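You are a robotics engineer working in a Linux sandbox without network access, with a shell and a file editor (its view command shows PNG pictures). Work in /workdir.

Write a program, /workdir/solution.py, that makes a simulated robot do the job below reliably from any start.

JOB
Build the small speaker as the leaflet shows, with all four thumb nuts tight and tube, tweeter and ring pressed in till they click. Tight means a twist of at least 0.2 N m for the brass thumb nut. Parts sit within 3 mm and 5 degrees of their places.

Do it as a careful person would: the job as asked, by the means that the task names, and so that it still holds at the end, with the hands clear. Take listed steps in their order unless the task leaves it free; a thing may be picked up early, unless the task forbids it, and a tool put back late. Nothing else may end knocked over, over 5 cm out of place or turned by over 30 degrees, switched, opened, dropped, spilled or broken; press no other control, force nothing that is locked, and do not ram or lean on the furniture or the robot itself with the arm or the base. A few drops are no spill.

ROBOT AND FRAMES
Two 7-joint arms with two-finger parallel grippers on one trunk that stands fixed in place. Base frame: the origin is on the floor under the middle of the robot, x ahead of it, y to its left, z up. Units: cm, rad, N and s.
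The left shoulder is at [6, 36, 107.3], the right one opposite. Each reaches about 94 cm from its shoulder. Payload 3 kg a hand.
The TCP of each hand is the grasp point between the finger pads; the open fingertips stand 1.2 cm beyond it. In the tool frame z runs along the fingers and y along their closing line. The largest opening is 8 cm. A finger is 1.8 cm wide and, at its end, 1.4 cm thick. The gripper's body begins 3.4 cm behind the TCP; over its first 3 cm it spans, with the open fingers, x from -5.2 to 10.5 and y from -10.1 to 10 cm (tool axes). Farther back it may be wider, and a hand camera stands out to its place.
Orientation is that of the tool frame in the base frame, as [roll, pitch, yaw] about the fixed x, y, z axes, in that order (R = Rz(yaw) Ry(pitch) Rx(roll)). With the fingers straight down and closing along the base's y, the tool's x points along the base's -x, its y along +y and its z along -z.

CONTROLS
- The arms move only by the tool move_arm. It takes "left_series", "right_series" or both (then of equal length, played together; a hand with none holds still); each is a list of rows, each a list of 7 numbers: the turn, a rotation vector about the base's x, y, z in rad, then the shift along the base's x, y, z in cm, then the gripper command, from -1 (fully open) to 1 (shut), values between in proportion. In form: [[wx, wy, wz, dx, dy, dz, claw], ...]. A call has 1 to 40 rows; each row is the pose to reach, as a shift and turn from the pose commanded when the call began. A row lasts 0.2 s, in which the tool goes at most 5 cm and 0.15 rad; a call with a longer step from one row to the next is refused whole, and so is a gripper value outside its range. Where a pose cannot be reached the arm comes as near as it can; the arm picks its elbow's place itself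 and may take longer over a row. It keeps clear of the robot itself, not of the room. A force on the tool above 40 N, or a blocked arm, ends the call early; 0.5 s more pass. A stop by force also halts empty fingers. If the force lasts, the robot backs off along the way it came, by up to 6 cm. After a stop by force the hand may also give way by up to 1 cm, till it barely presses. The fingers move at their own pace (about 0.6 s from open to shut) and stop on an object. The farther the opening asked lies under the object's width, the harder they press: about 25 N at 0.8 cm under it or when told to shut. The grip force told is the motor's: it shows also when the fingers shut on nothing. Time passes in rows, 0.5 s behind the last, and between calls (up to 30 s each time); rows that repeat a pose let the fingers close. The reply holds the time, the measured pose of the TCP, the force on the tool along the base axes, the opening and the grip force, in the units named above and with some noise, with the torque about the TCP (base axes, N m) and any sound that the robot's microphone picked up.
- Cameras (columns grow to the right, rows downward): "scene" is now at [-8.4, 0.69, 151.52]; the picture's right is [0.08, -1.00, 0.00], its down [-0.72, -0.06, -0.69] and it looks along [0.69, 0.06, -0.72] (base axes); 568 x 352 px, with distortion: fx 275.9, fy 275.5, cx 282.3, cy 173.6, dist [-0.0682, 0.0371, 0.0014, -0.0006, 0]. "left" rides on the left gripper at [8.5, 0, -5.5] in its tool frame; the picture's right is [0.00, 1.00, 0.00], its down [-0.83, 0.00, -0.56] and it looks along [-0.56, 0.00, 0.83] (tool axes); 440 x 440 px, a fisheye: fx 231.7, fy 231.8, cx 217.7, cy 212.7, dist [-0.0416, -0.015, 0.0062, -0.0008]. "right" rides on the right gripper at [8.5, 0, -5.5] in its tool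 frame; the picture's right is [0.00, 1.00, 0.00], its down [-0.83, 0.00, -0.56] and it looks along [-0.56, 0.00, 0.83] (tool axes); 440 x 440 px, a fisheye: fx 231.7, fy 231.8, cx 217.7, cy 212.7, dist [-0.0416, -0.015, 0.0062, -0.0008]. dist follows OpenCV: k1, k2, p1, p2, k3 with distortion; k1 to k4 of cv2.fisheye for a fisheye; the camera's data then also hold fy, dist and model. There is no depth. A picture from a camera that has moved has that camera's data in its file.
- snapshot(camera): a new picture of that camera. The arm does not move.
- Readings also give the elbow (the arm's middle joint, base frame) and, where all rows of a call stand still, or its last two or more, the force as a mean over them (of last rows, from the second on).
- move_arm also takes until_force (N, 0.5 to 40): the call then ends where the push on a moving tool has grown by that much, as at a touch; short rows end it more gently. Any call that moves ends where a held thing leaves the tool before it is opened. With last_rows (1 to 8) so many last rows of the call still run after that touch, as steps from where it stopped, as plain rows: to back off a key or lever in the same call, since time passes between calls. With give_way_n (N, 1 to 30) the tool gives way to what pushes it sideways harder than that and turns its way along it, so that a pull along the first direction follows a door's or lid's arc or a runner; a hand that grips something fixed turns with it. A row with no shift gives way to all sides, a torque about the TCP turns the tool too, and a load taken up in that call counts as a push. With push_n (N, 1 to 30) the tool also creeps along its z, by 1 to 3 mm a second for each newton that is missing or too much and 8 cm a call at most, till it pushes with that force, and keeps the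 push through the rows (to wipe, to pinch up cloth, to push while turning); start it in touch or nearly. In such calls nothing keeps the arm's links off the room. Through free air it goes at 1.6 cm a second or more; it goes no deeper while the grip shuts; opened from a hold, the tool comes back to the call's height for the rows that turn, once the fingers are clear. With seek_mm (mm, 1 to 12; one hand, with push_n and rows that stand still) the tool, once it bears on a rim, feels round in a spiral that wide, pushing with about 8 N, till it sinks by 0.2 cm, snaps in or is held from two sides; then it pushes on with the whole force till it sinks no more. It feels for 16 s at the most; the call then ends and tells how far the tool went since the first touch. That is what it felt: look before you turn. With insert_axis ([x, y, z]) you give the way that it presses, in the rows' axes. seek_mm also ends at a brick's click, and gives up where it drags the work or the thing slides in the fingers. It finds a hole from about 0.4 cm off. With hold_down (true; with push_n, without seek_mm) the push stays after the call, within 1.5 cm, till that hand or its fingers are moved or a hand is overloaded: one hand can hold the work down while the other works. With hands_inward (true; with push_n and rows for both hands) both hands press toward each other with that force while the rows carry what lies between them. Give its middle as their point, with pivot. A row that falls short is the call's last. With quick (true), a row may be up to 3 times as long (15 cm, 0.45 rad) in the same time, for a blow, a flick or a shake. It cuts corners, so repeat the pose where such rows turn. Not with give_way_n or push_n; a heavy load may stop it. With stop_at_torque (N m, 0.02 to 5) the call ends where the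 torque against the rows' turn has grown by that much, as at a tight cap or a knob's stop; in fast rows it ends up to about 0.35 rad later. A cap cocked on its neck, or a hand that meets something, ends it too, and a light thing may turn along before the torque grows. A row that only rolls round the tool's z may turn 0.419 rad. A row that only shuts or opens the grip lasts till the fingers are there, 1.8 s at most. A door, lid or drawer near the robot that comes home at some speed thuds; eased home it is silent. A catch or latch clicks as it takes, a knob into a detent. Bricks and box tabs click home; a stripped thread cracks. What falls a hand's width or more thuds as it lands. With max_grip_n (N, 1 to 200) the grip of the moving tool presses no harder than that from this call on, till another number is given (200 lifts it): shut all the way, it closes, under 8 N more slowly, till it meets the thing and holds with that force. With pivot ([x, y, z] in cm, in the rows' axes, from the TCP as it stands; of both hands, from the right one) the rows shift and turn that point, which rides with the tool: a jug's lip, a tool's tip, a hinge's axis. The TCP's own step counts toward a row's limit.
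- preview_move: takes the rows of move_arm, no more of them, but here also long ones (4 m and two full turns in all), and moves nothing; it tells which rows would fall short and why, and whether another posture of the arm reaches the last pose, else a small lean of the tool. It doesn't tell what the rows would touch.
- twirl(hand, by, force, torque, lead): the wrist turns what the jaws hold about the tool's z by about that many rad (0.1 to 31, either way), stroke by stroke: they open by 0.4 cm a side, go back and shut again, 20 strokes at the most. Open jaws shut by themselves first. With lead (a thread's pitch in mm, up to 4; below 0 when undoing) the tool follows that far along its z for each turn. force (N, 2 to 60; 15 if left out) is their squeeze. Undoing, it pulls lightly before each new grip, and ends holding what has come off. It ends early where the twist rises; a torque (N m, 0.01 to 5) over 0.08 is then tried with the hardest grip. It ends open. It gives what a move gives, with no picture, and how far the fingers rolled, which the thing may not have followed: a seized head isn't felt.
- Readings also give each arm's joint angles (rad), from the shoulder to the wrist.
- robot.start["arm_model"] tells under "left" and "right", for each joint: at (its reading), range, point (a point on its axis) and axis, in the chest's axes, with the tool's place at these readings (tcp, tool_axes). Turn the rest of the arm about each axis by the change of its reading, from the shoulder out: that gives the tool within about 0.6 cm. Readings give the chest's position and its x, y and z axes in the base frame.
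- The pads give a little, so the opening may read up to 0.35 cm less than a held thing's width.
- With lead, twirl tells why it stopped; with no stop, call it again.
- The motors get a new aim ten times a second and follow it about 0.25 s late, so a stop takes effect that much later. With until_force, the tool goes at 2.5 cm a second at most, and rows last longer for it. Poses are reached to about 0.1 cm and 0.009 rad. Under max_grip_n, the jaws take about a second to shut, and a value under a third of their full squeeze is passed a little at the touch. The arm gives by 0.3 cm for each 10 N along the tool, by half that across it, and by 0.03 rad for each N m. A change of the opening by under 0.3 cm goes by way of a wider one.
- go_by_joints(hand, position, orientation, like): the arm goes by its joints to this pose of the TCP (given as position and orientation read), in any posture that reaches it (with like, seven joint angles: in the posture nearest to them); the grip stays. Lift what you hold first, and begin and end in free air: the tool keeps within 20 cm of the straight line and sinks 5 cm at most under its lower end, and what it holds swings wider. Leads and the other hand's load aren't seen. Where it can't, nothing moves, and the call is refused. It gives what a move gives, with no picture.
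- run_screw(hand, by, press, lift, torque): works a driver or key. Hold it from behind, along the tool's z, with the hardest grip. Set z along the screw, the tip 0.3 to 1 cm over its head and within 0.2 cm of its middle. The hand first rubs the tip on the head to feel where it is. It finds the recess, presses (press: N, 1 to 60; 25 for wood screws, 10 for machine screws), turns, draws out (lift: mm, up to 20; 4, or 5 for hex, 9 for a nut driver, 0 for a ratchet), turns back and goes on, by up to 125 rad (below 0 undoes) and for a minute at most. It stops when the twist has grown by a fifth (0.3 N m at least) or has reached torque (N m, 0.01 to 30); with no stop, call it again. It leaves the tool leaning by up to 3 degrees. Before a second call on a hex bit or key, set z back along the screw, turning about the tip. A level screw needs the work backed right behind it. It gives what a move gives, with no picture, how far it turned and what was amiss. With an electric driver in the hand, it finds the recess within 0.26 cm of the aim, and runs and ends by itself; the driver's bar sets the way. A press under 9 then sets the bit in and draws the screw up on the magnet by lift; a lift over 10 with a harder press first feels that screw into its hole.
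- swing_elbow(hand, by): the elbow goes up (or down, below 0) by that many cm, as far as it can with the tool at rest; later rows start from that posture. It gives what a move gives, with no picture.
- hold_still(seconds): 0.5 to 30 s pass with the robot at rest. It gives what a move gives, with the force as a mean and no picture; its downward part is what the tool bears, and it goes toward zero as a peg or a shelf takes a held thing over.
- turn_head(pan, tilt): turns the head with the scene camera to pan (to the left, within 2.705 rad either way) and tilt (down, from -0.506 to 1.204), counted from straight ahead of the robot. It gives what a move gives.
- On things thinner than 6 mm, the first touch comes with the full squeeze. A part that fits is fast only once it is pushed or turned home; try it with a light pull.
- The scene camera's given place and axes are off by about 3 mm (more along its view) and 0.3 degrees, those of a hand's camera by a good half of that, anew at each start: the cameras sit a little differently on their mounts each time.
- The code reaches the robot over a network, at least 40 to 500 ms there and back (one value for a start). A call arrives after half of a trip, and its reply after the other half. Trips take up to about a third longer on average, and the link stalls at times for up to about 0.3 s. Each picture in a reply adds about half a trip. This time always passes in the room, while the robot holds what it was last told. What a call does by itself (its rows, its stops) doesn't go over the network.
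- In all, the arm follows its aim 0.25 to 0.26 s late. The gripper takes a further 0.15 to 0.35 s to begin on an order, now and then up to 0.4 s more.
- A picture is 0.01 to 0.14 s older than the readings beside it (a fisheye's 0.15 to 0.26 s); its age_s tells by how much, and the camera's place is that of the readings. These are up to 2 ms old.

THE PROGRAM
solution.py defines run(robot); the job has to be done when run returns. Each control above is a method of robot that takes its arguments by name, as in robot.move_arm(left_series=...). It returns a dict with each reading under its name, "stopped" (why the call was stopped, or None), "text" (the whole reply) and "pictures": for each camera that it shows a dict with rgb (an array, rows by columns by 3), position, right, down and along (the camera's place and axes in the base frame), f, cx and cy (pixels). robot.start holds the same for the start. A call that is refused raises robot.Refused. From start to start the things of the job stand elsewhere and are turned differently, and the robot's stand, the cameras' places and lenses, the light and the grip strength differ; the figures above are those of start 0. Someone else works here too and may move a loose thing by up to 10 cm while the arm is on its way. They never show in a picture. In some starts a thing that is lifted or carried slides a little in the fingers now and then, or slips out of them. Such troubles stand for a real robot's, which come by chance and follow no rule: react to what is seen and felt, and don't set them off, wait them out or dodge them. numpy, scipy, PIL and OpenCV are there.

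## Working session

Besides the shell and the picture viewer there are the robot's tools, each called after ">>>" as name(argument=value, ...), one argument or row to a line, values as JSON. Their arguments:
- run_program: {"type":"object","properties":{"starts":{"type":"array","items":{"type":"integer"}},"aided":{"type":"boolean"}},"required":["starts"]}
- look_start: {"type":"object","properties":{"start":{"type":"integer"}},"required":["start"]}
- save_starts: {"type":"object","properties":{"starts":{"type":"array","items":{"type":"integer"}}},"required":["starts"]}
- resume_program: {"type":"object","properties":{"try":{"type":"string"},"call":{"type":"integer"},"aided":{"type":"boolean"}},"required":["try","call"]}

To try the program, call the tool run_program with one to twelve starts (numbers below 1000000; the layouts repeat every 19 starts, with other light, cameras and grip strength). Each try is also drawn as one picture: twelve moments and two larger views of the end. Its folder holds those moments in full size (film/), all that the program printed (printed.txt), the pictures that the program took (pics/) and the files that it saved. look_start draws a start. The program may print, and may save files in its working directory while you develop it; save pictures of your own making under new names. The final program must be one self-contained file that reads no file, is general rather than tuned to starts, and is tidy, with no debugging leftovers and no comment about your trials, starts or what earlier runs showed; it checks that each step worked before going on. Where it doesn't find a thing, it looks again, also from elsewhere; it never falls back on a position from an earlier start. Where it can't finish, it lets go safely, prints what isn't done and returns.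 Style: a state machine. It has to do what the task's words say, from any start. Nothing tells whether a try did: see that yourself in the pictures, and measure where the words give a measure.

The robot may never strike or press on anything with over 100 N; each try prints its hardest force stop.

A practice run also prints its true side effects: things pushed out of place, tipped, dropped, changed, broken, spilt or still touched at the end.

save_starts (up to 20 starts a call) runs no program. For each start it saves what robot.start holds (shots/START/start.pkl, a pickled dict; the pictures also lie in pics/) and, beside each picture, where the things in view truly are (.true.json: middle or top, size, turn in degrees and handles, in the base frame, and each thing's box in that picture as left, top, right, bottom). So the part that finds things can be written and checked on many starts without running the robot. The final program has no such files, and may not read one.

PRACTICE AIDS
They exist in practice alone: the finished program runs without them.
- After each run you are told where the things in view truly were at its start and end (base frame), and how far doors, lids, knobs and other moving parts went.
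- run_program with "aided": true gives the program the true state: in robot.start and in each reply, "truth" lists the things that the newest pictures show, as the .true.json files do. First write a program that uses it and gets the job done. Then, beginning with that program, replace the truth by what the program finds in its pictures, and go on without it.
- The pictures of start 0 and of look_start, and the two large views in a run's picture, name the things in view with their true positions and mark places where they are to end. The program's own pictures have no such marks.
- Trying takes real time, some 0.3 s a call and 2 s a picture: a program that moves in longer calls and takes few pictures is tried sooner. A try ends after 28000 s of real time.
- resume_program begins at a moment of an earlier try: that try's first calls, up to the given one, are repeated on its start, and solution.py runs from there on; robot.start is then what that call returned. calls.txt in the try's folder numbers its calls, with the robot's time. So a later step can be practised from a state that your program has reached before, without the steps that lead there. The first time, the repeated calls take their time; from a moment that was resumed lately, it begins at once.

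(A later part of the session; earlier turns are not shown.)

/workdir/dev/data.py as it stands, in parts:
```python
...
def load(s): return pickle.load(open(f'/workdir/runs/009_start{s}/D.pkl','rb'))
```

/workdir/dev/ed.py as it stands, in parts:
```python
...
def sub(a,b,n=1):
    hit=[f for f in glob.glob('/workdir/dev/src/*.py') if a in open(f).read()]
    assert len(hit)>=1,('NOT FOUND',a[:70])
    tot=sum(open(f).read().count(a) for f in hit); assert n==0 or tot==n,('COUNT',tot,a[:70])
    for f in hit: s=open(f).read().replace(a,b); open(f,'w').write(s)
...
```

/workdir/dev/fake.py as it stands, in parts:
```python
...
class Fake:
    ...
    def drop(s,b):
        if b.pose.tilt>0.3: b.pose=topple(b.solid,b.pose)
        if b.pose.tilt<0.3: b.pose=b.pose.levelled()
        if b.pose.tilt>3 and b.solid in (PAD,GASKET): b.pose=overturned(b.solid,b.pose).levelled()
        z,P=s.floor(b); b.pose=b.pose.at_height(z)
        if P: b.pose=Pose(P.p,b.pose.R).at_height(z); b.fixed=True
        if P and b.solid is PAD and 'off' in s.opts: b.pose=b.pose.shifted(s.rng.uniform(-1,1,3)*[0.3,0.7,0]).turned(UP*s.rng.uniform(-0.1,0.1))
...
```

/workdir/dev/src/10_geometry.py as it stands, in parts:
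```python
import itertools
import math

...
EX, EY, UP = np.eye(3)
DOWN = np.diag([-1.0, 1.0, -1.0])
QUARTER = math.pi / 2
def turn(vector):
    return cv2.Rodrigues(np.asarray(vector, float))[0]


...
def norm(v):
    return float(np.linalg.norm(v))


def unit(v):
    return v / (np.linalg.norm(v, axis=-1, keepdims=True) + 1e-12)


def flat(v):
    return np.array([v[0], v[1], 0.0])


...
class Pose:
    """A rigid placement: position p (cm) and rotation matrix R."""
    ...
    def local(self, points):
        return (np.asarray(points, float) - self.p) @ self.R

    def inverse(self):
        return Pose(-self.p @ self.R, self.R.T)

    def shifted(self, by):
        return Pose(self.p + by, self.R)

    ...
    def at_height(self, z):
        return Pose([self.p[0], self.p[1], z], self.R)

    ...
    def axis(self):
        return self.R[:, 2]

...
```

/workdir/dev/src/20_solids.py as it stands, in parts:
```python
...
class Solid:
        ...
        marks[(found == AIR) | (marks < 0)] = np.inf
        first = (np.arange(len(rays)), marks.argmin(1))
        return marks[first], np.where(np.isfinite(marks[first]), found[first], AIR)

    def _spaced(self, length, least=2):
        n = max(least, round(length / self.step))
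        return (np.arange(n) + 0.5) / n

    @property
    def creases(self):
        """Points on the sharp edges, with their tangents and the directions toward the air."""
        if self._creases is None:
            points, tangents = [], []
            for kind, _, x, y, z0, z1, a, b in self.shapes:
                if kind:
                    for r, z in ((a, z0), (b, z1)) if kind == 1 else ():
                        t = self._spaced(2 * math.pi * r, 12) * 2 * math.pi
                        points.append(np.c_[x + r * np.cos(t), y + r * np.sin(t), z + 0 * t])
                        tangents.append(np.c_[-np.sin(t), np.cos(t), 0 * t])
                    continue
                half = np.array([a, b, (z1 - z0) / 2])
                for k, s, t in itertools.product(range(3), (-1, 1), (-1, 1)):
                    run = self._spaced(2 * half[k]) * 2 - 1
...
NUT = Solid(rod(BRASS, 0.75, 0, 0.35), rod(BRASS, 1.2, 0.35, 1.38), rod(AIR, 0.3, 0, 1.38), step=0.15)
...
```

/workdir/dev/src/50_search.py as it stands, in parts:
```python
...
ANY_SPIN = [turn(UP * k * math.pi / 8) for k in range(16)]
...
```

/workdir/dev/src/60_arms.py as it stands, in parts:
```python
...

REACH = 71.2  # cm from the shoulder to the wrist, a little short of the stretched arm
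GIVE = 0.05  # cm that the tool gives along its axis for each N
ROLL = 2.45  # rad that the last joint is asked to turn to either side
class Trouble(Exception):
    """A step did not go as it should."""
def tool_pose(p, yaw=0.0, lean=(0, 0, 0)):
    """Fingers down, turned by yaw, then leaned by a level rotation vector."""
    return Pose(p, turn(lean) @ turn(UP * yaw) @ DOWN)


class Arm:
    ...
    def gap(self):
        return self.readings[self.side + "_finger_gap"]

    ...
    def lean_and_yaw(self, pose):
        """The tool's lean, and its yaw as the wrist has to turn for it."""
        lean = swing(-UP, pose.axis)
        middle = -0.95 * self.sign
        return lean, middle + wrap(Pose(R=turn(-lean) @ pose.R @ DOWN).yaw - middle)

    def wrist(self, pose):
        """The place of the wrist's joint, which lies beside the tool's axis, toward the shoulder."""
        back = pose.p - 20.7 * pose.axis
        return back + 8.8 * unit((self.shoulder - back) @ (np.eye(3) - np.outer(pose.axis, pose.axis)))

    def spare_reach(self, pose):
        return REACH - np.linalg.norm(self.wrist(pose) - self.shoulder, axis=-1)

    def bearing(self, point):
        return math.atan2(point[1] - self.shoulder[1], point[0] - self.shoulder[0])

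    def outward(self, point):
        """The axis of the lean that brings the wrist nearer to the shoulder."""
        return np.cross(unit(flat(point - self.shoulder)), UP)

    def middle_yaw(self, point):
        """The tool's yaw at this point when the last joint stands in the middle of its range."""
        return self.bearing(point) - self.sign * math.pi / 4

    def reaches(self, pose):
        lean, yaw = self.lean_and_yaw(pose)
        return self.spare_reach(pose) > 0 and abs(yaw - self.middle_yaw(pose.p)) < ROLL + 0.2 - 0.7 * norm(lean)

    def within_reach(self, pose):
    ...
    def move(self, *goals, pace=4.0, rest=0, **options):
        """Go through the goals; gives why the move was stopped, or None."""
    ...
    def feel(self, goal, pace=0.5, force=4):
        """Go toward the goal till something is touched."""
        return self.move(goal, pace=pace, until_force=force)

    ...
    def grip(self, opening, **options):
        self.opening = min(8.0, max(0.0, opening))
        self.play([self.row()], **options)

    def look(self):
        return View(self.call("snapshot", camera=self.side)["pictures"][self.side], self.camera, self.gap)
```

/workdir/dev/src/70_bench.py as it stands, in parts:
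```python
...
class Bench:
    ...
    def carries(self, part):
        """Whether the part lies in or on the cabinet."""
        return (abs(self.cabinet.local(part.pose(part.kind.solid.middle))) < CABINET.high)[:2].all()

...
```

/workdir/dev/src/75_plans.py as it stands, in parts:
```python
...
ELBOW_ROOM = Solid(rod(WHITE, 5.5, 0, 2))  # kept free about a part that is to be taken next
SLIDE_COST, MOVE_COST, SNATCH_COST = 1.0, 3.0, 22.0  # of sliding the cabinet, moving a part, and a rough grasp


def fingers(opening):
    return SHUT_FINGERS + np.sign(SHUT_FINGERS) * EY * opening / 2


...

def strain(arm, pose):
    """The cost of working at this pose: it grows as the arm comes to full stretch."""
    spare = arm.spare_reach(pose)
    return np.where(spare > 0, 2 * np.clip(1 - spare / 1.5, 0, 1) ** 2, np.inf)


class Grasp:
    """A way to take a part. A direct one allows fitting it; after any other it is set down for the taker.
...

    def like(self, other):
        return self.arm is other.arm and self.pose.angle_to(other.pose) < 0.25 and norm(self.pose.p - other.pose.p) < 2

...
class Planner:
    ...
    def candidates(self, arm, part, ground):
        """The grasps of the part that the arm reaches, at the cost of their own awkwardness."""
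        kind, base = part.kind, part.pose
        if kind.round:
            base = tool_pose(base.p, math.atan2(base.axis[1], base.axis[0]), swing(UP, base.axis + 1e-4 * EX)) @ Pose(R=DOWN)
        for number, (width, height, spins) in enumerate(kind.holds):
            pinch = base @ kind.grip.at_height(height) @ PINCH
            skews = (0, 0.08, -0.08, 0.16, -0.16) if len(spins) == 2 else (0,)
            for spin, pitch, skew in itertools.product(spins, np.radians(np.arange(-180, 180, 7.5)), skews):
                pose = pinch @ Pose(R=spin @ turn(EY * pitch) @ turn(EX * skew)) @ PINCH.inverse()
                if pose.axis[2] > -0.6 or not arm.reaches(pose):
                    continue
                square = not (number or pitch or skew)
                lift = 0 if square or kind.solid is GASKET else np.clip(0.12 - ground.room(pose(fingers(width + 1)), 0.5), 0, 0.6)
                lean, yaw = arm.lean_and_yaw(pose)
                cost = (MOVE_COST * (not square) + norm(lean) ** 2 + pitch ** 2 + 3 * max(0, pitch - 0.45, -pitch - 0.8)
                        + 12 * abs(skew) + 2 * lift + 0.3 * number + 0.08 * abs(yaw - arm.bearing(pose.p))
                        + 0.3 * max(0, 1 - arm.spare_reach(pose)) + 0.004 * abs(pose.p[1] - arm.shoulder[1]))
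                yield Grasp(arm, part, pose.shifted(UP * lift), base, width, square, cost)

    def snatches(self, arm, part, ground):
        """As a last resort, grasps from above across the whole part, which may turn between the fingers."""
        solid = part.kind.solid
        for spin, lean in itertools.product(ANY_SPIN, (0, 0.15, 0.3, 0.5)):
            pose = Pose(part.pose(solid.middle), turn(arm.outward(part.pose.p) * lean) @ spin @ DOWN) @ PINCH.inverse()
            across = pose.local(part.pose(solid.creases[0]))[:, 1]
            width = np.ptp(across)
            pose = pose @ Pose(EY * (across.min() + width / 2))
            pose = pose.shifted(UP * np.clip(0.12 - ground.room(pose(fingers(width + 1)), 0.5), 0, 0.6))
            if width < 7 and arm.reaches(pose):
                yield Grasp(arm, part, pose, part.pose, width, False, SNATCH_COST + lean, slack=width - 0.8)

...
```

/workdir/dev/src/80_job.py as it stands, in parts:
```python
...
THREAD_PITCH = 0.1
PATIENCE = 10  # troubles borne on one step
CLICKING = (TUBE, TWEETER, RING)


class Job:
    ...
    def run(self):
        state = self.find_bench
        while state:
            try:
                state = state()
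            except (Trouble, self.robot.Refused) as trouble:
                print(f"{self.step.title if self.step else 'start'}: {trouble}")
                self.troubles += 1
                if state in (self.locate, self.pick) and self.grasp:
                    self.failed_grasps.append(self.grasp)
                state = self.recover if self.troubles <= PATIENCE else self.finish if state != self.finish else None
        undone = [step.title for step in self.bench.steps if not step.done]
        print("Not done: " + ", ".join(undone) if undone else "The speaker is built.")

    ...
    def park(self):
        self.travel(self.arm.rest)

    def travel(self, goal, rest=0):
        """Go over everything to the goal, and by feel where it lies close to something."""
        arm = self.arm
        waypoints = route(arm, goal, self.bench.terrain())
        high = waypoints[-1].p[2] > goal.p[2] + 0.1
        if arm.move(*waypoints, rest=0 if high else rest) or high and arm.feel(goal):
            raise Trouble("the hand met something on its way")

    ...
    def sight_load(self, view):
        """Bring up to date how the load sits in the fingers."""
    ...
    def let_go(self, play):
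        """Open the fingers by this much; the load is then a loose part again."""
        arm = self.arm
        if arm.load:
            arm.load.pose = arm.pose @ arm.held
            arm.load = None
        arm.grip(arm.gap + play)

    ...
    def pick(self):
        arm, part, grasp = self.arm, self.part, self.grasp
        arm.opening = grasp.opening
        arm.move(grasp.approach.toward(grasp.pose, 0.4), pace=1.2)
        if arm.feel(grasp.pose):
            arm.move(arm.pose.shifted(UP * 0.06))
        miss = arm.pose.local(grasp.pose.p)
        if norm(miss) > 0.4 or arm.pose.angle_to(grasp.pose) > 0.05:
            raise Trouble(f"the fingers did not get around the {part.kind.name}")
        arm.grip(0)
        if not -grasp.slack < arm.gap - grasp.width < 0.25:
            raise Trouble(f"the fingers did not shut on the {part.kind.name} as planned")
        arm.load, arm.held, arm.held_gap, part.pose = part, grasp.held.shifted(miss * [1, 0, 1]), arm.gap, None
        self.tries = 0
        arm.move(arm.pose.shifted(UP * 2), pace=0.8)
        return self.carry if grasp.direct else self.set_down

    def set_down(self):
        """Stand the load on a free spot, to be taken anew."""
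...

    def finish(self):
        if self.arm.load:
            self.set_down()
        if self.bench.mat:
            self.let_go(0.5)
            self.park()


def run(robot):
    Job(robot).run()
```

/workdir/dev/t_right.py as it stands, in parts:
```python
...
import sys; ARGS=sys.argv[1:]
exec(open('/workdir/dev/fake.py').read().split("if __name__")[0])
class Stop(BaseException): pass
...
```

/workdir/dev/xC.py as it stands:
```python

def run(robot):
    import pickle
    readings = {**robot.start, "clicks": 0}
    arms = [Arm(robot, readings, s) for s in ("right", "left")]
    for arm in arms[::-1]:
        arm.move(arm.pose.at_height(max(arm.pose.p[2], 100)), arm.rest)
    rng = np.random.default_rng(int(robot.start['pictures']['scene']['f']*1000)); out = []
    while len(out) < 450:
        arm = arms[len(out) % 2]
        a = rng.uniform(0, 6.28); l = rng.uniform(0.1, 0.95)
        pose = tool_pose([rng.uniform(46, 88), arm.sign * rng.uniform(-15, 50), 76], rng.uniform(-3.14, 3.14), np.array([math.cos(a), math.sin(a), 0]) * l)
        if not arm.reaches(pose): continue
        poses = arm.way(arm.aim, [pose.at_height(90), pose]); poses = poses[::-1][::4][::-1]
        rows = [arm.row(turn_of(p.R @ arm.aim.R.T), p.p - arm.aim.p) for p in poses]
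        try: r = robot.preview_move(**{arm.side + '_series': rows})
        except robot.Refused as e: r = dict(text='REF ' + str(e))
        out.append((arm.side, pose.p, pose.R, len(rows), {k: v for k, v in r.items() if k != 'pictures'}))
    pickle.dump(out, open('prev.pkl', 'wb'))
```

```bash
cd /workdir/dev; cat ed.py rr.sh; sed -n '1,/^class Kind/p' src/50_search.py; grep -n "^KINDS" -A16 src/*.py | cut -d- -f3-; sed -n '/^PEG_Y/,$p;/^CABINET/,$p' src/20_solids.py | uniq | head -50
```

```text
import glob
def sub(a,b,n=1):
    hit=[f for f in glob.glob('/workdir/dev/src/*.py') if a in open(f).read()]
    assert len(hit)>=1,('NOT FOUND',a[:70])
    tot=sum(open(f).read().count(a) for f in hit); assert n==0 or tot==n,('COUNT',tot,a[:70])
    for f in hit: s=open(f).read().replace(a,b); open(f,'w').write(s)
def span(a,z,b):
    hit=[f for f in glob.glob('/workdir/dev/src/*.py') if a in open(f).read()]
    assert len(hit)==1,('FILES',hit,a[:70]); s=open(hit[0]).read(); assert s.count(a)==1,('MANY',a[:70])
    i=s.index(a); j=s.index(z,i+len(a)) if z else len(s); open(hit[0],'w').write(s[:i]+b+s[j:])
#!/bin/bash
export OMP_NUM_THREADS=1; cd /workdir/dev; a=$1; b=$2; shift; shift; m=$(( (a+b)/2 ))
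(timeout 560 python t_right.py $a $m $* > /tmp/r1.txt 2>&1 &  timeout 560 python t_right.py $m $b $* > /tmp/r2.txt 2>&1; wait); cat /tmp/r1.txt /tmp/r2.txt | cut -c1-300 | sort -k2,2 > /tmp/r.txt
grep -E " ok +sd[0-2] +t " /tmp/r.txt | awk '{print $2 "@" substr($3,5) $5}' | sort | uniq -c | awk '{printf "%s*%s ",$2,$1}'; echo; grep -vE " ok +sd[0-2] +t " /tmp/r.txt
# ---------------------------------------------------------------- finding things

ANY_SPIN = [turn(UP * k * math.pi / 8) for k in range(16)]
LENGTHWISE, CROSSWISE = ANY_SPIN[::8], ANY_SPIN[4::8]


class Kind:
src/50_search.py:167:KINDS = {kind.name: kind for kind in (
    Kind("baffle", BAFFLE, WHITE, 2.05, 1.35, [EX * 0.3, EY * 0.15], entry=3.0, period=2 * math.pi),
    Kind("gasket", GASKET, RED, 5.8, 1.1, [EX * 0.5, EY * 0.3, EY * 0.8], entry=2.1),
    Kind("pad", PAD, BLUE, 4.8, 2.9, [EX * QUARTER, EY * QUARTER, EX * 0.6, EY * 0.6], entry=7.4,
         spare=[(5.8, 2.9, CROSSWISE)]),
    Kind("woofer", WOOFER, BLACK, 5.8, 4.6, [EX * 1.31, EY * 0.82], entry=3.4, spare=[(4.0, 1.8, ANY_SPIN[::2])]),
    Kind("ring", RING, ORANGE, 4.5, 1.5, entry=1.25),
    Kind("board", BOARD, OCHRE, 2.6, 2.2, [EX * 0.8, EY * 0.8, EX * 2.35, EY * 2.6], entry=6.4,
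         spare=[(2.6, 2.2, ANY_SPIN), (5.8, 0.9, CROSSWISE), (6.0, 0.9, LENGTHWISE)]),
    Kind("tweeter", TWEETER, BLACK, 4.6, 3.05, entry=1.6, spare=[(2.9, 1.6, ANY_SPIN)]),
    Kind("nut", NUT, BRASS, 2.45, 1.7, entry=1.2),
    Kind("tube", TUBE, GREY, 3.6, 5.05, entry=3.6, spare=[(2.55, 2.4, ANY_SPIN)]),
)}



CABINET = Solid(
    block(WOOD, 6.25, 14, 0, RIM), block(AIR, 5.05, 12.8, FLOOR, RIM),
    *[block(WOOD, 0.875, 1.0, FLOOR, RIM, math.copysign(4.175, x), y) for x, y in STUDS],
    *[rod(STEEL, 0.3, RIM, STUD_TOP, x, y) for x, y in STUDS],
    *[rod(BLACK, 0.5, FLOOR, 1.6, 0, y) for y in (PEG_Y, -PEG_Y)],
    *[rod(STEEL, 0.2, 1.6, 2.3, 0, y) for y in (PEG_Y, -PEG_Y)], step=0.6, rounding=0.1)
MAT = Solid(
    block(FELT, 17.6, 38.0, -0.8, 0), *[block(WOOD, 5.65, 0.5, 0, 0.7, -10.2, y) for y in (4.2, -4.2)],
    *[block(WOOD, 0.35, 2.0, 0, 0.7, x, y) for x in (5.15, 11.45) for y in (32.5, -32.5)], step=1.2)
BAFFLE = Solid(
    block(WHITE, 6.25, 14, 0, 0.9), rod(AIR, 1.52, 0, 0.9, TWEETER_X), rod(AIR, 1.33, 0, 0.9, TUBE_X),
    *[rod(AIR, 2.37, 0, 0.9, 0, y) for y in (BAY_Y, -BAY_Y)],
    *[rod(AIR, 0.35, 0, 0.9, x, y) for x, y in STUDS], step=0.4)
BOARD = Solid(
    block(OCHRE, 2.9, 3.0, 0, 0.14), *[rod(AIR, 0.24, 0, 0.14, 0, y) for y in (PEG_Y, -PEG_Y)],
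    *[block(YELLOW, 0.45, 1.25, 0.14, 0.96, x) for x in (2.2, -2.2)],
    rod(BLACK, 1.3, 0.14, 0.3), rod(COPPER, 1.2, 0.3, 1.7), rod(BLACK, 1.3, 1.7, 1.83))
PAD = Solid(block(BLUE, 2.85, 2.38, 0, 2.47), step=0.3, rounding=0.27, gamma=1.2)
GASKET = Solid(
    block(RED, 5.2, 2.89, 0, 0.25), rod(AIR, 2.39, 0, 0.25), *[rod(AIR, 0.36, 0, 0.25, x) for x in (STUD_X, -STUD_X)],
    step=0.3)
WOOFER = Solid(
    rod(STEEL, 2.0, 0, 1.8), curve(BLACK, 1.7, 2.25, 1.8, 3.4), block(BLACK, 5.2, 2.9, 3.4, 4.2),
    curve(BLACK, 2.55, 2.3, 4.2, 4.42), curve(TEAL, 0.8, 2.08, 3.0, 4.2), cone(AIR, 0.7, 2.03, 3.15, 4.2),
    curve(AIR, 2.03, 2.25, 4.2, 4.42), curve(BLACK, 0.7, 0.3, 3.15, 3.5),
    *[rod(AIR, 0.36, 3.4, 4.2, x) for x in (STUD_X, -STUD_X)], step=0.3)
NUT = Solid(rod(BRASS, 0.75, 0, 0.35), rod(BRASS, 1.2, 0.35, 1.38), rod(AIR, 0.3, 0, 1.38), step=0.15)
TUBE = Solid(
    rod(GREY, 1.27, 0, 3.6), rod(GREY, 1.79, 3.6, 4.47), rod(AIR, 1.02, 0, 3.8), curve(AIR, 1.02, 1.5, 3.8, 4.47),
    step=0.2, faintness=2.5)
TWEETER = Solid(
    rod(STEEL, 1.45, 0, 1.6), rod(BLACK, 2.3, 1.6, 2.45), rod(BLACK, 1.22, 2.45, 3.15),
    cone(STEEL, 1.03, 0.99, 3.15, 3.21), curve(STEEL, 0.99, 0.7, 3.21, 3.52), curve(STEEL, 0.7, 0.1, 3.52, 3.7),
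    step=0.2)
RING = Solid(rod(ORANGE, 2.24, 0, 1.28), rod(AIR, 1.32, 0, 0.65), curve(AIR, 1.32, 2.15, 0.65, 1.28), step=0.2)

def hand_blocks(gap):
    """The hand at this opening as blocks in the tool frame: fingers first, then body, camera and wrist."""
    finger = [(0.9, 0.0, 1.4, -0.7, 1.2), (1.0, 0.7, 1.95, -1.5, -0.7), (1.05, 1.2, 2.5, -2.3, -1.5),
              (1.05, 0.8, 2.6, -3.4, -2.3)]
    return [block(BLACK, hx, (y1 - y0) / 2, z0, z1, 0, side * (gap + y0 + y1) / 2)
            for hx, y0, y1, z0, z1 in finger for side in (1, -1)] + [
        block(WHITE, 1.7, 10.1, -4.0, -3.4), block(WHITE, 2.7, 10.2, -10.0, -3.9),
        block(BLACK, 1.4, 1.8, -8.3, -4.5, -3.8), block(BLACK, 1.7, 1.5, -8.6, -4.9, 9.3),
        block(BLACK, 2.7, 0.8, -10.0, -7.0, 5.3), block(WHITE, 5.0, 5.0, -24.0, -10.0)]
```

```bash
cd /workdir/dev; cat fake.py | cut -c1-260; cat src/10_geometry.py | sed -n '1,200p' | grep -E "def |class |^[A-Z_, ]+=" 
```

```text
"""Kinematic stand-in for the robot: catches Python, logic and planning errors. usage: fake.py start [move] [slip]"""
import glob,sys,os,json,pickle
SRC=''.join(open(f).read() for f in sorted(glob.glob('/workdir/dev/src/*.py')))+open('/workdir/dev/wrap.py').read()
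fn='/tmp/fake_src_%d.py'%os.getpid(); open(fn,'w').write(SRC); exec(compile(SRC,fn,'exec'))
COL=np.zeros((16,3))
for k,(m,_) in TONES.items(): r=m[0]+m[1]/2; g=m[0]-m[1]/2; COL[k]=np.exp([r,g,g-m[2]])
def topple(S,P):
    g=np.random.default_rng(0).uniform(S.low,S.high,(4000,3)); com=np.array([0,0,g[S.stuff_at(g)>0,2].mean()]); X=S.creases[0]; c=P(com)
    for step in [0.02]*150+[0.004]*60+[0.0005]*30:
        W=P(X); f=W[W[:,2].argmin()]; R=turn(unit(np.cross(UP,P(com)-f))*step); P=Pose(f+R@(P.p-f),R@P.R)
    d=flat(P(com)-c); return P.shifted(-d+d*min(1,1.5/(norm(d)+1e-9)))
class B:
    def __init__(s,name,solid,pose): s.name=name; s.solid=solid; s.pose=pose; s.fixed=False; s.turns=0; s.snapped=False
class Fake:
    class Refused(Exception): pass
    def __init__(s,n,opts):
        s.opts=opts; s.rng=np.random.default_rng(n); n%=19; s.start=pickle.load(open(f'/workdir/shots/{n}/start.pkl','rb')); s.t=0; s.B=[]; T={}
        for c in ('scene','left','right'):
            for t in json.load(open(f'/workdir/shots/{n}/pics/000_{c}.true.json'))['things']: T[t['name'],tuple(t['centre'])]=t
        for t in T.values():
            k=[k for k in list(KINDS)+['cabinet'] if k in t['name'].split()][0]; S=CABINET if k=='cabinet' else KINDS[k].solid
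            R=turn(UP*math.radians(t['yaw']+90)); c=np.array(t['centre'])
            if k=='cabinet': s.mat=B('mat',MAT,standing(c*[1,1,0]+[-7.45,0,73.8]))
            if t['tilt']>1:
                d=c-s.mat.pose.p; e=np.abs(d[:2])-MAT.high[:2]; out=np.eye(3)[e.argmax()]*np.sign(d) if t['tilt']<20 or e.max()>-2 else turn(UP*s.rng.uniform(0,6))@EX
                R=turn(np.cross(UP,out)*math.radians(t['tilt']))@R; P=Pose(c-R@S.middle,R)
            else: P=Pose([*c[:2],t['foot_top_z'][0]],R)
            s.B.append(B(t['name'],S,P))
        s.cab=s.B[0]; s.rd=dict(s.start); s.rd['clicks']=0; s.arm={h:Arm(None,s.rd,h) for h in('left','right')}
        s.P={h:s.arm[h].pose for h in s.arm}; s.gap={h:8.0 for h in s.arm}; s.hold={h:None for h in s.arm}; s.rays={}; s.heard=[]; s.moved=False; s.slips=0
    def reply(s,stopped=None):
        r={'t':s.t,'stopped':stopped,'text':'','pictures':{}}
        for h,P in s.P.items():
            R=P.R; r.update({h+'_position':P.p.round(2).tolist(),h+'_orientation':[math.atan2(R[2,1],R[2,2]),-math.asin(R[2,0]),P.yaw],h+'_force':[0,0,0],h+'_ft_torque':[0,0,0],h+'_finger_gap':s.gap[h],h+'_gripper_force':25*bool(s.hold[h]),h+'_joint angles':[0
        if s.heard: r['heard']=', '.join(s.heard); s.heard=[]
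        return r
    def j7(s,h): a=s.arm[h]; return -wrap(a.lean_and_yaw(s.P[h])[1]-a.middle_yaw(s.P[h].p))
    def floor(s,b):
        "lowest z of b's origin"
        for st in leaflet():
            P=s.cab.pose@st.place
            if st.kind.solid is b.solid and norm(flat(P.p-b.pose.p))<0.3 and b.pose.tilt<0.3: return P.p[2]+(0.6*max(0,1-b.turns/40) if b.solid is NUT else 0),P
        pts=b.pose(b.solid.creases[0]); return b.pose.p[2]+(Terrain(s.mat.pose,[(o.solid,o.pose) for o in s.B if o is not b]).height(pts)-pts[:,2]).max(),None
    def drop(s,b):
        if b.pose.tilt>0.3: b.pose=topple(b.solid,b.pose)
        if b.pose.tilt<0.3: b.pose=b.pose.levelled()
        if b.pose.tilt>3 and b.solid in (PAD,GASKET): b.pose=overturned(b.solid,b.pose).levelled()
        z,P=s.floor(b); b.pose=b.pose.at_height(z)
        if P: b.pose=Pose(P.p,b.pose.R).at_height(z); b.fixed=True
        if P and b.solid is PAD and 'off' in s.opts: b.pose=b.pose.shifted(s.rng.uniform(-1,1,3)*[0.3,0.7,0]).turned(UP*s.rng.uniform(-0.1,0.1))
    def touching(s,h):
        if s.P[h].p[2]>90: return
        pts=s.P[h](np.vstack([fingers(s.gap[h]+0.2),HAND_BODY]))+UP*0.03
        if pts[:,2].min()<73: return s.mat
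        for b in s.B+[s.mat]:
            if s.hold[h] and b is s.hold[h][0]: continue
            q=b.pose.local(pts); q=q[(abs(q-b.solid.middle)<b.solid.high-b.solid.middle).all(1)]
            if len(q) and b.solid.stuff_at(q).any(): return b
    def claw(s,h,o):
        if s.hold[h]:
            if o>s.gap[h]:
                b=s.hold[h][0]; s.hold[h]=None; s.gap[h]=o
                if b is not s.cab: s.drop(b)
            return
        best=None
        if o<s.gap[h]-0.05 and s.P[h].p[2]<90:
            g=np.array(list(itertools.product(np.linspace(-.9,.9,7),np.arange(-s.gap[h]/2,s.gap[h]/2,0.04),np.linspace(-.7,1.18,14))))
            for b in s.B:
                if norm(b.pose(b.solid.middle)-s.P[h].p)>b.solid.radius+3: continue
                y=g[b.solid.stuff_at(b.pose.local(s.P[h](g)))>0,1]
                if len(y) and np.ptp(y)>o and (not best or np.ptp(y)>np.ptp(best[1])): best=b,y
        if not best: s.gap[h]=o; return
        b,y=best; s.gap[h]=float(np.ptp(y))-0.05 if b.solid is not BAFFLE else 1.95
        if not b.fixed and b is not s.cab and b.solid is not BAFFLE: b.pose=b.pose.shifted(s.P[h].R[:,1]*(y.min()+y.max())/2)
        s.hold[h]=b,s.P[h].inverse()@b.pose
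    def move_arm(s,until_force=None,push_n=None,seek_mm=None,max_grip_n=None,stop_at_torque=None,**k):
        (key,rows),=k.items(); h=key.split('_')[0]; P0=s.P[h]; last=P0; s.t+=0.8; stop=None
        if not 1<=len(rows)<=40: raise s.Refused('rows')
        Q=[Pose(P0.p+r[3:6],turn(r[:3])@P0.R) for r in rows]
        for P,r in zip(Q,rows):
            if norm(P.p-last.p)>5 or P.angle_to(last)>(0.419 if norm(P.axis-last.axis)<4e-3 and norm(P.p-last.p)<1e-3 else 0.15) or abs(r[6])>1: raise s.Refused('step %s %s'%(norm(P.p-last.p),P.angle_to(last)))
            last=P
        for P,r in zip(Q,rows):
            A=s.P[h]; s.t+=max(0.2,norm(P.p-A.p)/2.5 if until_force else 0); n=max(1,int(norm(P.p-A.p)/(0.1 if until_force else 1.5)))
            if s.arm[h].spare_reach(P)<-0.3: log('   !! beyond reach',s.arm[h].spare_reach(P),P.p); s.warn('reach')
            fl=None
            for i in range(n):
                was=s.P[h]; s.P[h]=A.toward(P,(i+1)/n); b=s.touching(h)
                if b and s.P[h].p[2]<=was.p[2]+1e-3:
                    log('   !! touch',b.name)
                    if until_force and b.fixed and b.solid in CLICKING and not b.snapped: b.snapped=True; s.heard.append('snap')
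                    elif not until_force and not push_n: s.warn('hit '+b.name)
                    if until_force: stop='the force on the tool changed by as much as was asked'
                if s.hold[h] and not stop:
                    b,rel=s.hold[h]; N=s.P[h]@rel
                    if b is s.cab or b.solid in (BAFFLE,WOOFER) and b.fixed and abs(N.p[2]-b.pose.p[2])<0.01:
                        d=N.p-b.pose.p
                        for o in s.B:
                            if o.fixed or o is s.cab: o.pose=o.pose.shifted(d)
                        continue
                    if b.solid is NUT and b.turns>2 and N.p[2]>b.pose.p[2]+0.02: stop='the force on the tool changed by as much as was asked'
                    else:
                        old=b.pose; b.pose=N; b.fixed=False
                        if N.p[2]<90:
                            z,pl=fl=fl if until_force and fl else s.floor(b)
                            if pl and b.solid is NUT and N.p[2]<z+0.7: b.turns-=wrap(N.yaw-old.yaw)
                            if N.p[2]<z-0.02 and N.p[2]<=old.p[2]+1e-3 and not (pl and b.turns):
                                if until_force: stop='the force on the tool changed by as much as was asked'; b.pose=old
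                                else: log('   !! load hits'); s.warn('load hit')
                                if pl and b.solid in(TUBE,TWEETER) and not b.snapped: b.snapped=True; s.heard.append('snap')
                if stop: s.P[h]=was; break
            if stop_at_torque and s.hold[h] and s.hold[h][0].turns>40: stop='the torque grew'
            if push_n and not s.hold[h]:
                for b in s.B:
                    if b.solid is PAD and norm(b.pose.p+UP*3.7-A.p)<2.2: b.pose=(P@A.inverse()@b.pose).at_height(b.pose.p[2]); b.fixed=True
            if stop: break
            if abs(s.j7(h))>2.87: log('   !! j7',s.j7(h)); s.warn('j7')
            s.claw(h,(1-r[6])*4)
            if 'slip' in s.opts and s.hold[h] and norm(flat(P.p-A.p))>1.5 and s.slips<2 and s.rng.random()<0.015:
                s.slips+=1; b=s.hold[h][0]; s.hold[h]=None; s.gap[h]=0; s.drop(b); log('   !! SLIP',b.name,b.pose.p); stop='the held thing left the tool'; break
            if 'move' in s.opts and not s.hold[h]:
                for b in s.B[1:]:
                    if not b.fixed and b.solid not in(BAFFLE,GASKET) and norm(b.pose.p-P.p)<14 and s.moved<2 and s.rng.random()<0.004:
                        s.moved+=1; b.pose=b.pose.shifted(turn(UP*s.rng.uniform(0,6))@EX*s.rng.uniform(3,10)); s.drop(b); log('   !! MOVED',b.name,b.pose.p)
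        return s.reply(stop)
    W=[]
    def warn(s,w):
        if w not in s.W: s.W.append(w)
    def twirl(s,hand,by,**k):
        s.claw(hand,0); s.t+=15
        if not s.hold[hand]: return s.reply('the grip shut on nothing')
        b=s.hold[hand][0]; b.turns+=by; s.claw(hand,s.gap[hand]+0.8); return s.reply('the twist at the wrist rose to the torque asked for' if b.turns>40 else None)
    def turn_head(s,**k): return s.reply()
    def hold_still(s,**k): return s.reply()
    def snapshot(s,camera):
        p=dict(s.start['pictures'][camera]); s.t+=0.4
        if camera!='scene': C=s.P[camera]@CAMERA_MOUNT; p.update(position=C.p,right=C.R[:,0],down=C.R[:,1],along=C.R[:,2])
        v=View(p,Camera()); H,W=v.rgb.shape[:2]
        if camera not in s.rays: s.rays[camera]=v._own_rays(np.stack(np.meshgrid(np.arange(W),np.arange(H)),-1).reshape(-1,2)+s.rng.uniform(-.25,.25,(H*W,2)))
        r=s.rays[camera]@v.pose.R.T; e=v.pose.p; D=np.where(r[:,2]<-0.05,(73-e[2])/r[:,2],1e3); S=np.full(len(r),PINE)
        for b in s.B+[s.mat]:
            m=b.pose(b.solid.middle)-e; a=r@m; i=np.nonzero(m@m-a*a<b.solid.radius**2)[0]
            o=b.pose.local(e); q=r[i]@b.pose.R; t0=(b.solid.low-o)/(q+1e-12); t1=(b.solid.high-o)/(q+1e-12); i=i[np.minimum(t0,t1).max(1)<np.minimum(np.maximum(t0,t1).min(1),D[i])]
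            for j in np.array_split(i,len(i)//8000+1) if len(i) else ():
                d,st=b.solid.cast(o,r[j]@b.pose.R); k=d<D[j]; D[j[k]]=d[k]; S[j[k]]=st[k]
        X=(r*D[:,None]).reshape(H,W,3).astype(np.float32); nz=unit(np.cross(np.gradient(X,axis=0),np.gradient(X,axis=1)))
        sh=0.85+0.2*abs(nz[...,2:])+0.08*nz[...,:1]+0.05*nz[...,1:2]
        p['rgb']=np.clip(cv2.GaussianBlur(COL[S].reshape(H,W,3)*sh-12,(0,0),0.6),0,255).astype(np.uint8)
        T=[dict(name=b.name,centre=b.pose(b.solid.middle).round(2),tilt=round(math.degrees(b.pose.tilt)),yaw=math.degrees(b.pose.yaw)-90) for b in s.B]
        return {'pictures':{camera:p},'stopped':None,'text':'','truth':T}
if __name__=='__main__':
    n=int(sys.argv[1]); d=f'/tmp/fake/{n}'; os.makedirs(d,exist_ok=True); os.chdir(d); f=Fake(n,sys.argv[2:]); _bi.print('--',n); run(f); _bi.print(n,'warn',f.W,'loose',[b.name for b in f.B[1:] if not b.fixed]); os.remove(fn)
EX, EY, UP = np.eye(3)
DOWN = np.diag([-1.0, 1.0, -1.0])
QUARTER = math.pi / 2
def turn(vector):
def turn_of(matrix):
def norm(v):
def unit(v):
def flat(v):
def wrap(angle, period=2 * math.pi):
def swing(a, b):
class Pose:
    def __init__(self, p=(0, 0, 0), R=None):
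    def __matmul__(self, other):
    def __call__(self, points):
    def local(self, points):
    def inverse(self):
    def shifted(self, by):
    def turned(self, by):
    def at_height(self, z):
    def levelled(self):
    def angle_to(self, other):
    def distance_to(self, other):
    def toward(self, other, share):
    def axis(self):
    def yaw(self):
    def tilt(self):
def standing(p, yaw=0.0):
```

```bash
cd /workdir/dev; cp -r src src_026; cat > e.py <<'E'
from ed import *
sub('''REACH = 71.2  # cm from the shoulder to the wrist, a little short of the stretched arm
''','''UPPER_ARM, FOREARM = 32.7, 39.3
REACH = 71.2  # cm from the shoulder to the wrist, a little short of the stretched arm
BACK_BEND = 0.38  # rad that the wrist is asked to bend up from the forearm's line
''')
sub('''    def reaches(self, pose):
        lean, yaw = self.lean_and_yaw(pose)
        return self.spare_reach(pose) > 0 and abs(yaw - self.middle_yaw(pose.p)) < ROLL + 0.2 - 0.7 * norm(lean)
''','''    def wrist_bend(self, pose):
        """The angle from the forearm's line down to the tool's axis, with the elbow up."""
        line = self.wrist(pose) - self.shoulder
        span = norm(line)
        forearm = math.acos((span ** 2 + FOREARM ** 2 - UPPER_ARM ** 2) / (2 * FOREARM * span)) - math.asin(line[2] / span) + 0.21
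        return math.atan2(-pose.axis[2], pose.axis @ unit(flat(line))) - forearm

    def reaches(self, pose):
        lean, yaw = self.lean_and_yaw(pose)
        return (abs(yaw - self.middle_yaw(pose.p)) < ROLL + 0.2 - 0.7 * norm(lean) and self.spare_reach(pose) > 0
                and self.wrist_bend(pose) > -BACK_BEND)
''')
sub('''    def look(self):
''','''    def take(self, part, held):
        self.load, self.held, self.held_gap, part.pose = part, held, self.gap, None

    def look(self):
''')
sub('''        arm.load, arm.held, arm.held_gap, part.pose = part, grasp.held.shifted(miss * [1, 0, 1]), arm.gap, None
''','''        arm.take(part, grasp.held.shifted(miss * [1, 0, 1]))
''')
sub('''        return self.carry if grasp.direct else self.set_down

''','''        return self.carry if grasp.direct else self.hand_over if grasp.inverted else self.set_down

    def hand_over(self):
        """Turn a part that lay upside down, by passing it to the other hand."""
        giver, part = self.arm, self.arm.load
        taker = next(arm for arm in self.arms if arm is not giver)
        self.travel(tool_pose(MEETING, 0, -EX * giver.sign * QUARTER), rest=2)
        self.sight_load(giver.look())
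        goal = receiving_pose(taker, giver)
        taker.opening = part.kind.width + 1.8
        try:
            if not (taker.move(goal.shifted(-7 * goal.axis)) or taker.feel(goal)):
                taker.grip(0)
            if abs(taker.gap - part.kind.width) > 0.45:
                raise Trouble(f"the other hand did not get hold of the {part.kind.name}")
            taker.take(part, taker.pose.inverse() @ giver.pose @ giver.held)
            self.arm, giver.load = taker, None
        finally:
            idle = giver if self.arm is taker else taker
            idle.grip(idle.gap + 1.2)
            idle.move(idle.pose.shifted(-7 * idle.pose.axis), pace=1)
            idle.move(idle.rest)
        return self.set_down

''')
sub('''PATIENCE = 10  # troubles borne on one step
''','''PATIENCE = 10  # troubles borne on one step
MEETING = (54, 0, 98)  # where the hands pass a part
''')
sub('''                state = self.recover if self.troubles <= PATIENCE else self.finish if state != self.finish else None
''','''                endings = {self.finish: self.withdraw, self.withdraw: None}
                state = endings.get(state, self.recover if self.troubles <= PATIENCE else self.finish)
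''')
span('''    def finish(self):
''','''

def run(robot)''','''    def finish(self):
        if self.arm.load:
            self.set_down()
        return self.withdraw if self.bench.mat else None

    def withdraw(self):
        """Let go of whatever is still held, as low as the hand gets, and take the hand clear."""
        if self.arm.load:
            with contextlib.suppress(Trouble):
                self.arm.feel(self.arm.pose.at_height(self.bench.mat.p[2]), force=3)
        self.let_go(0.8)
        self.park()
''')
sub('import itertools\n','import contextlib\nimport itertools\n')
sub('''SLIDE_COST, MOVE_COST, SNATCH_COST = 1.0, 3.0, 22.0  # of sliding the cabinet, moving a part, and a rough grasp
''','''SLIDE_COST, MOVE_COST = 1.0, 3.0  # of sliding the cabinet, and of setting a part down on the way
PASS_COST, SNATCH_COST = 7.0, 22.0  # of passing a part to the other hand, and of a rough grasp
SKEWS = (0, 0.08, -0.08, 0.16, -0.16)  # of the closing line against the part
STEEP_SKEWS = (0.24, -0.24, 0.34, -0.34)  # these dip one end of the hand into the cabinet
''')
sub('''def strain(arm, pose):
''','''def receiving_pose(taker, giver):
    """The pose in which the taker gets the giver's load in the proper grip, clear of the giver's fingers."""
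    kind = giver.load.kind
    busy = giver.pose(fingers(giver.gap))

    def merit(pose):
        room = np.linalg.norm(pose(fingers(kind.width))[:, None] - busy, axis=2).min()
        return min(room, 1.5) - 0.1 * abs(taker.lean_and_yaw(pose)[1] - 0.35 * taker.sign)

    return max((giver.pose @ giver.held @ kind.grip @ Pose(R=spin) for spin in kind.holds[0][2]), key=merit)


def strain(arm, pose):
''')
sub('''    def like(self, other):
''','''    @property
    def inverted(self):
        """Whether the part is held by its underside, and large enough for the other hand to take it by its top."""
        return self.held.axis[2] > 0.92 and self.part.kind.solid is not NUT

    def like(self, other):
''')
span('''            skews = (0, 0.08''','''                pose = pinch @''','''            pitches = np.radians(np.arange(-180, 180, 7.5))
            slants = [*itertools.product(pitches, SKEWS if len(spins) == 2 else [0]), *((0, skew) for skew in self.dips(part))]
            for spin, (pitch, skew) in itertools.product(spins, slants):
''')
span('''                cost = (MOVE_COST * (not square)''','''    def snatches''','''                cost = (MOVE_COST * (not square) + norm(lean) ** 2 + 12 * abs(skew) + 2 * lift + 0.3 * number
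                        + 0.08 * abs(yaw - arm.bearing(pose.p)) + 0.3 * max(0, 1 - arm.spare_reach(pose))
                        + 0.004 * abs(pose.p[1] - arm.shoulder[1]))
                grasp = Grasp(arm, part, pose.shifted(UP * lift), base, width, square, cost)
                grasp.cost += PASS_COST if grasp.inverted else pitch ** 2 + 3 * max(0, pitch - 0.45, -pitch - 0.8)
                yield grasp

    def dips(self, part):
        """The further skews worth trying for a part that lies deep in the cabinet."""
        return STEEP_SKEWS if self.bench.carries(part) and not self.bench.closed else ()

''')
span('''        for spin, lean in itertools.product(ANY_SPIN, (0, 0.15''','''            width = np.ptp''','''        for spin, lean, skew in itertools.product(ANY_SPIN, (0, 0.15, 0.3, 0.5), (0, *self.dips(part))):
            R = turn(arm.outward(part.pose.p) * lean) @ spin @ DOWN @ turn(EX * skew)
            pose = Pose(part.pose(solid.middle), R) @ PINCH.inverse()
            outline = pose.local(part.pose(solid.creases[0]))
            across = outline[abs(outline[:, 0]) < 1.2, 1]
''')
sub('if width < 7 and arm.reaches(pose):','if width < 7.4 and arm.reaches(pose):')
sub('SNATCH_COST + lean, slack','SNATCH_COST + lean + abs(skew) + 0.2 * width, slack')
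E
python e.py; python - <<'E'
s=open('/workdir/dev/fake.py').read()
s=s.replace("if b is not s.cab: s.drop(b)","if b is not s.cab and not any(x and x[0] is b for x in s.hold.values()): s.drop(b)")
s=s.replace("if o<s.gap[h]-0.05 and s.P[h].p[2]<90:","if o<s.gap[h]-0.05:")
open('/workdir/dev/fake.py','w').write(s)
E
cat t_right.py; sed -n 1,20p src/10_geometry.py; grep -n "creases" src/20_solids.py
```

```text
"""t_right.py seed0 seed1 [kinds]: one step with its part dropped in a random pose"""
import sys; ARGS=sys.argv[1:]
exec(open('/workdir/dev/fake.py').read().split("if __name__")[0])
class Stop(BaseException): pass
J=[]; names=ARGS[2:] or ['board','pad','gasket','woofer','nut','tube','tweeter','ring','baffle']
for seed in range(int(ARGS[0]),int(ARGS[1])):
    name=names[seed%len(names)]; d=f'/tmp/fake/r{seed}'; os.makedirs(d,exist_ok=True); os.chdir(d)
    f=Fake(seed,[]); f.W=[]; rng=f.rng; steps=leaflet(); k=int(rng.choice([i for i,s in enumerate(steps) if s.kind.name==name]))
    f.cab.pose=f.cab.pose.shifted(-EX*min(5,max(0,f.cab.pose.p[0]-74)))
    for st in steps[:k]:
        b=[b for b in f.B if b.solid is st.kind.solid and not b.fixed][0]; b.pose=f.cab.pose@st.place; b.fixed=True; b.turns=50; b.snapped=True
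    b=[b for b in f.B if b.solid is steps[k].kind.solid and not b.fixed][0]
    while True:
        at=b.pose.p+(f.cab.pose(steps[k].place.p)-b.pose.p)*rng.uniform(0,1); spot=at+rng.normal(0,3,3)*[1,1,0]
        if (abs(f.cab.pose.local(spot))[:2]>CABINET.high[:2]+(b.solid.high[:2] if name=='baffle' else b.solid.radius)).any() and (abs(f.mat.pose.local(spot))[:2]<TABLE-2).all(): break
    q=rng.normal(size=3); R=turn(unit(q)*rng.uniform(0.5,3.14)) if name!='baffle' else turn(UP*rng.normal(0,0.1))@b.pose.R
    b.pose=Pose(spot-R@b.solid.middle,R); f.drop(b); tilt=math.degrees(b.pose.tilt)
    def find_bench(self):
        J[:]=[self]; be=self.bench; be.mat=f.mat.pose; be.cabinet=f.cab.pose; be.parts=[]
        for s in be.steps[:k]: s.done=True
        for o in f.B[1:]:
            if not o.fixed:
                p=Part([x for x in KINDS.values() if x.solid is o.solid][0]); be.parts.append(p)
                if o is b: p.last_seen=at+UP*10
                else: p.pose=o.pose
        for arm in self.arms[::-1]: arm.move(arm.pose.at_height(max(arm.pose.p[2], 100)), arm.rest)
        return self.choose
    Job.find_bench=find_bench
    if not hasattr(Job,'_c'):
        _choose=Job.choose; Job._c=1
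        Job.choose=lambda self: None if self.bench.steps[k].done and (b.fixed or name!='nut') else _choose(self)
    out=[]; 
    def print(*a): log('PRINT',*a); out.append(str(a[0]).split(': ')[-1].replace('the ','')[:400] if not str(a[0]).startswith('Not done') else 'NOT DONE')
    run(f); L=open('log.txt').read()
    _bi.print(seed,name,'tilt%.0f'%tilt,'ok' if J[0].bench.steps[k].done else 'FAIL','' if b.fixed else 'other','sd%d'%L.count('== set_down'),f.W or '',';'.join('%s*%d'%(x,len(list(g))) for x,g in itertools.groupby(out[:-2])),out[-1].split(' calls')[0],flush=True)
import contextlib
import itertools
import math

import cv2
import numpy as np

cv2.setNumThreads(1)

# ---------------------------------------------------------------- geometry

EX, EY, UP = np.eye(3)
DOWN = np.diag([-1.0, 1.0, -1.0])
QUARTER = math.pi / 2


def turn(vector):
    return cv2.Rodrigues(np.asarray(vector, float))[0]


46:        self._creases = None
92:    def creases(self):
94:        if self._creases is None:
118:            self._creases = points[sharp], tangents[sharp], unit((around * air[..., None]).sum(0))[sharp]
119:        return self._creases
122:        """As creases, with the lines added where the cones' sides turn away from the eye."""
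123:        parts = [self.creases]
```

```bash
cd /workdir/dev; cat > e.py <<'E'
from ed import *
sub('''            outline = pose.local(part.pose(solid.creases[0]))
            across = outline[abs(outline[:, 0]) < 1.2, 1]
''','''            beside, across, _ = pose.local(part.pose(solid.creases[0])).T
            across = across[abs(beside) <= max(1.2, np.median(abs(beside)))]
''')
s=open('t_right.py').read()
s=s.replace("    b.pose=Pose(spot-R@b.solid.middle,R); f.drop(b);","""    if os.environ.get('FLIP'): R=turn(UP*rng.uniform(0,6))@turn(EX*3.1)
    if os.environ.get('INSIDE'): R=turn(UP*rng.uniform(0,6))@turn(EX*math.pi*(seed%2)); spot=f.cab.pose([rng.uniform(-.8,.8),rng.choice([-1,1])*rng.uniform(3,4.6),3])
    b.pose=Pose(spot-R@b.solid.middle,R); f.drop(b);""")
open('t_right.py','w').write(s)
E
python e.py; FLIP=1 ./rr.sh 0 20 board ring tweeter tube woofer; grep -c hand_over /tmp/fake/r{0..19}/log.txt | cut -d: -f2 | tr '\n' ' '
```

```text
tube@180sd1*3 woofer@180sd1*4 
0 board tilt180 ok  sd1 ['j7']  t 96
10 board tilt180 ok  sd1  fingers did not get around board*10 t 232
15 board tilt180 ok  sd1  fingers did not get around board*1 t 108
5 board tilt180 ok  sd1 ['j7']  t 86
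1 ring tilt180 ok  sd1 ['j7']  t 115
11 ring tilt180 ok  sd1 ['j7']  t 96
16 ring tilt180 ok  sd1 ['j7']  t 105
6 ring tilt180 ok  sd1 ['j7']  t 115
18 tube tilt180 ok  sd1  tube is not where it was*1 t 104
12 tweeter tilt180 ok  sd1 ['j7']  t 104
17 tweeter tilt180 ok  sd1 ['j7']  t 90
2 tweeter tilt180 FAIL other sd0  a tweeter is nowhere to be seen*4 t 199
7 tweeter tilt180 ok  sd1 ['j7']  t 86
1 1 0 1 1 1 1 1 1 1 1 1 1 1 1 1 1 1 1 1 
```

```bash
cd /workdir/dev; INSIDE=1 ./rr.sh 20 36 board
```

```text
20 board tilt0 FAIL other sd0  board cannot be gripped as it lies*11 t 140
21 board tilt180 ok  sd1 ['j7']  t 112
22 board tilt0 FAIL other sd0  board cannot be gripped as it lies*11 t 115
23 board tilt180 FAIL other sd0  board cannot be gripped as it lies*11 t 143
24 board tilt0 FAIL other sd0  board cannot be gripped as it lies*11 t 149
25 board tilt180 FAIL other sd0  board cannot be gripped as it lies*11 t 147
26 board tilt0 ok  sd1  board cannot be gripped as it lies*1 t 110
27 board tilt180 FAIL other sd0  board cannot be gripped as it lies*11 t 161
28 board tilt0 FAIL other sd0  board cannot be gripped as it lies*11 t 145
29 board tilt180 FAIL other sd0  board cannot be gripped as it lies*11 t 179
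30 board tilt0 FAIL other sd0  board cannot be gripped as it lies*11 t 162
31 board tilt180 FAIL other sd0  board cannot be gripped as it lies*11 t 158
32 board tilt0 FAIL other sd0  board cannot be gripped as it lies*11 t 153
33 board tilt180 FAIL other sd0  board cannot be gripped as it lies*11 t 137
34 board tilt0 FAIL other sd0  board cannot be gripped as it lies*11 t 126
```

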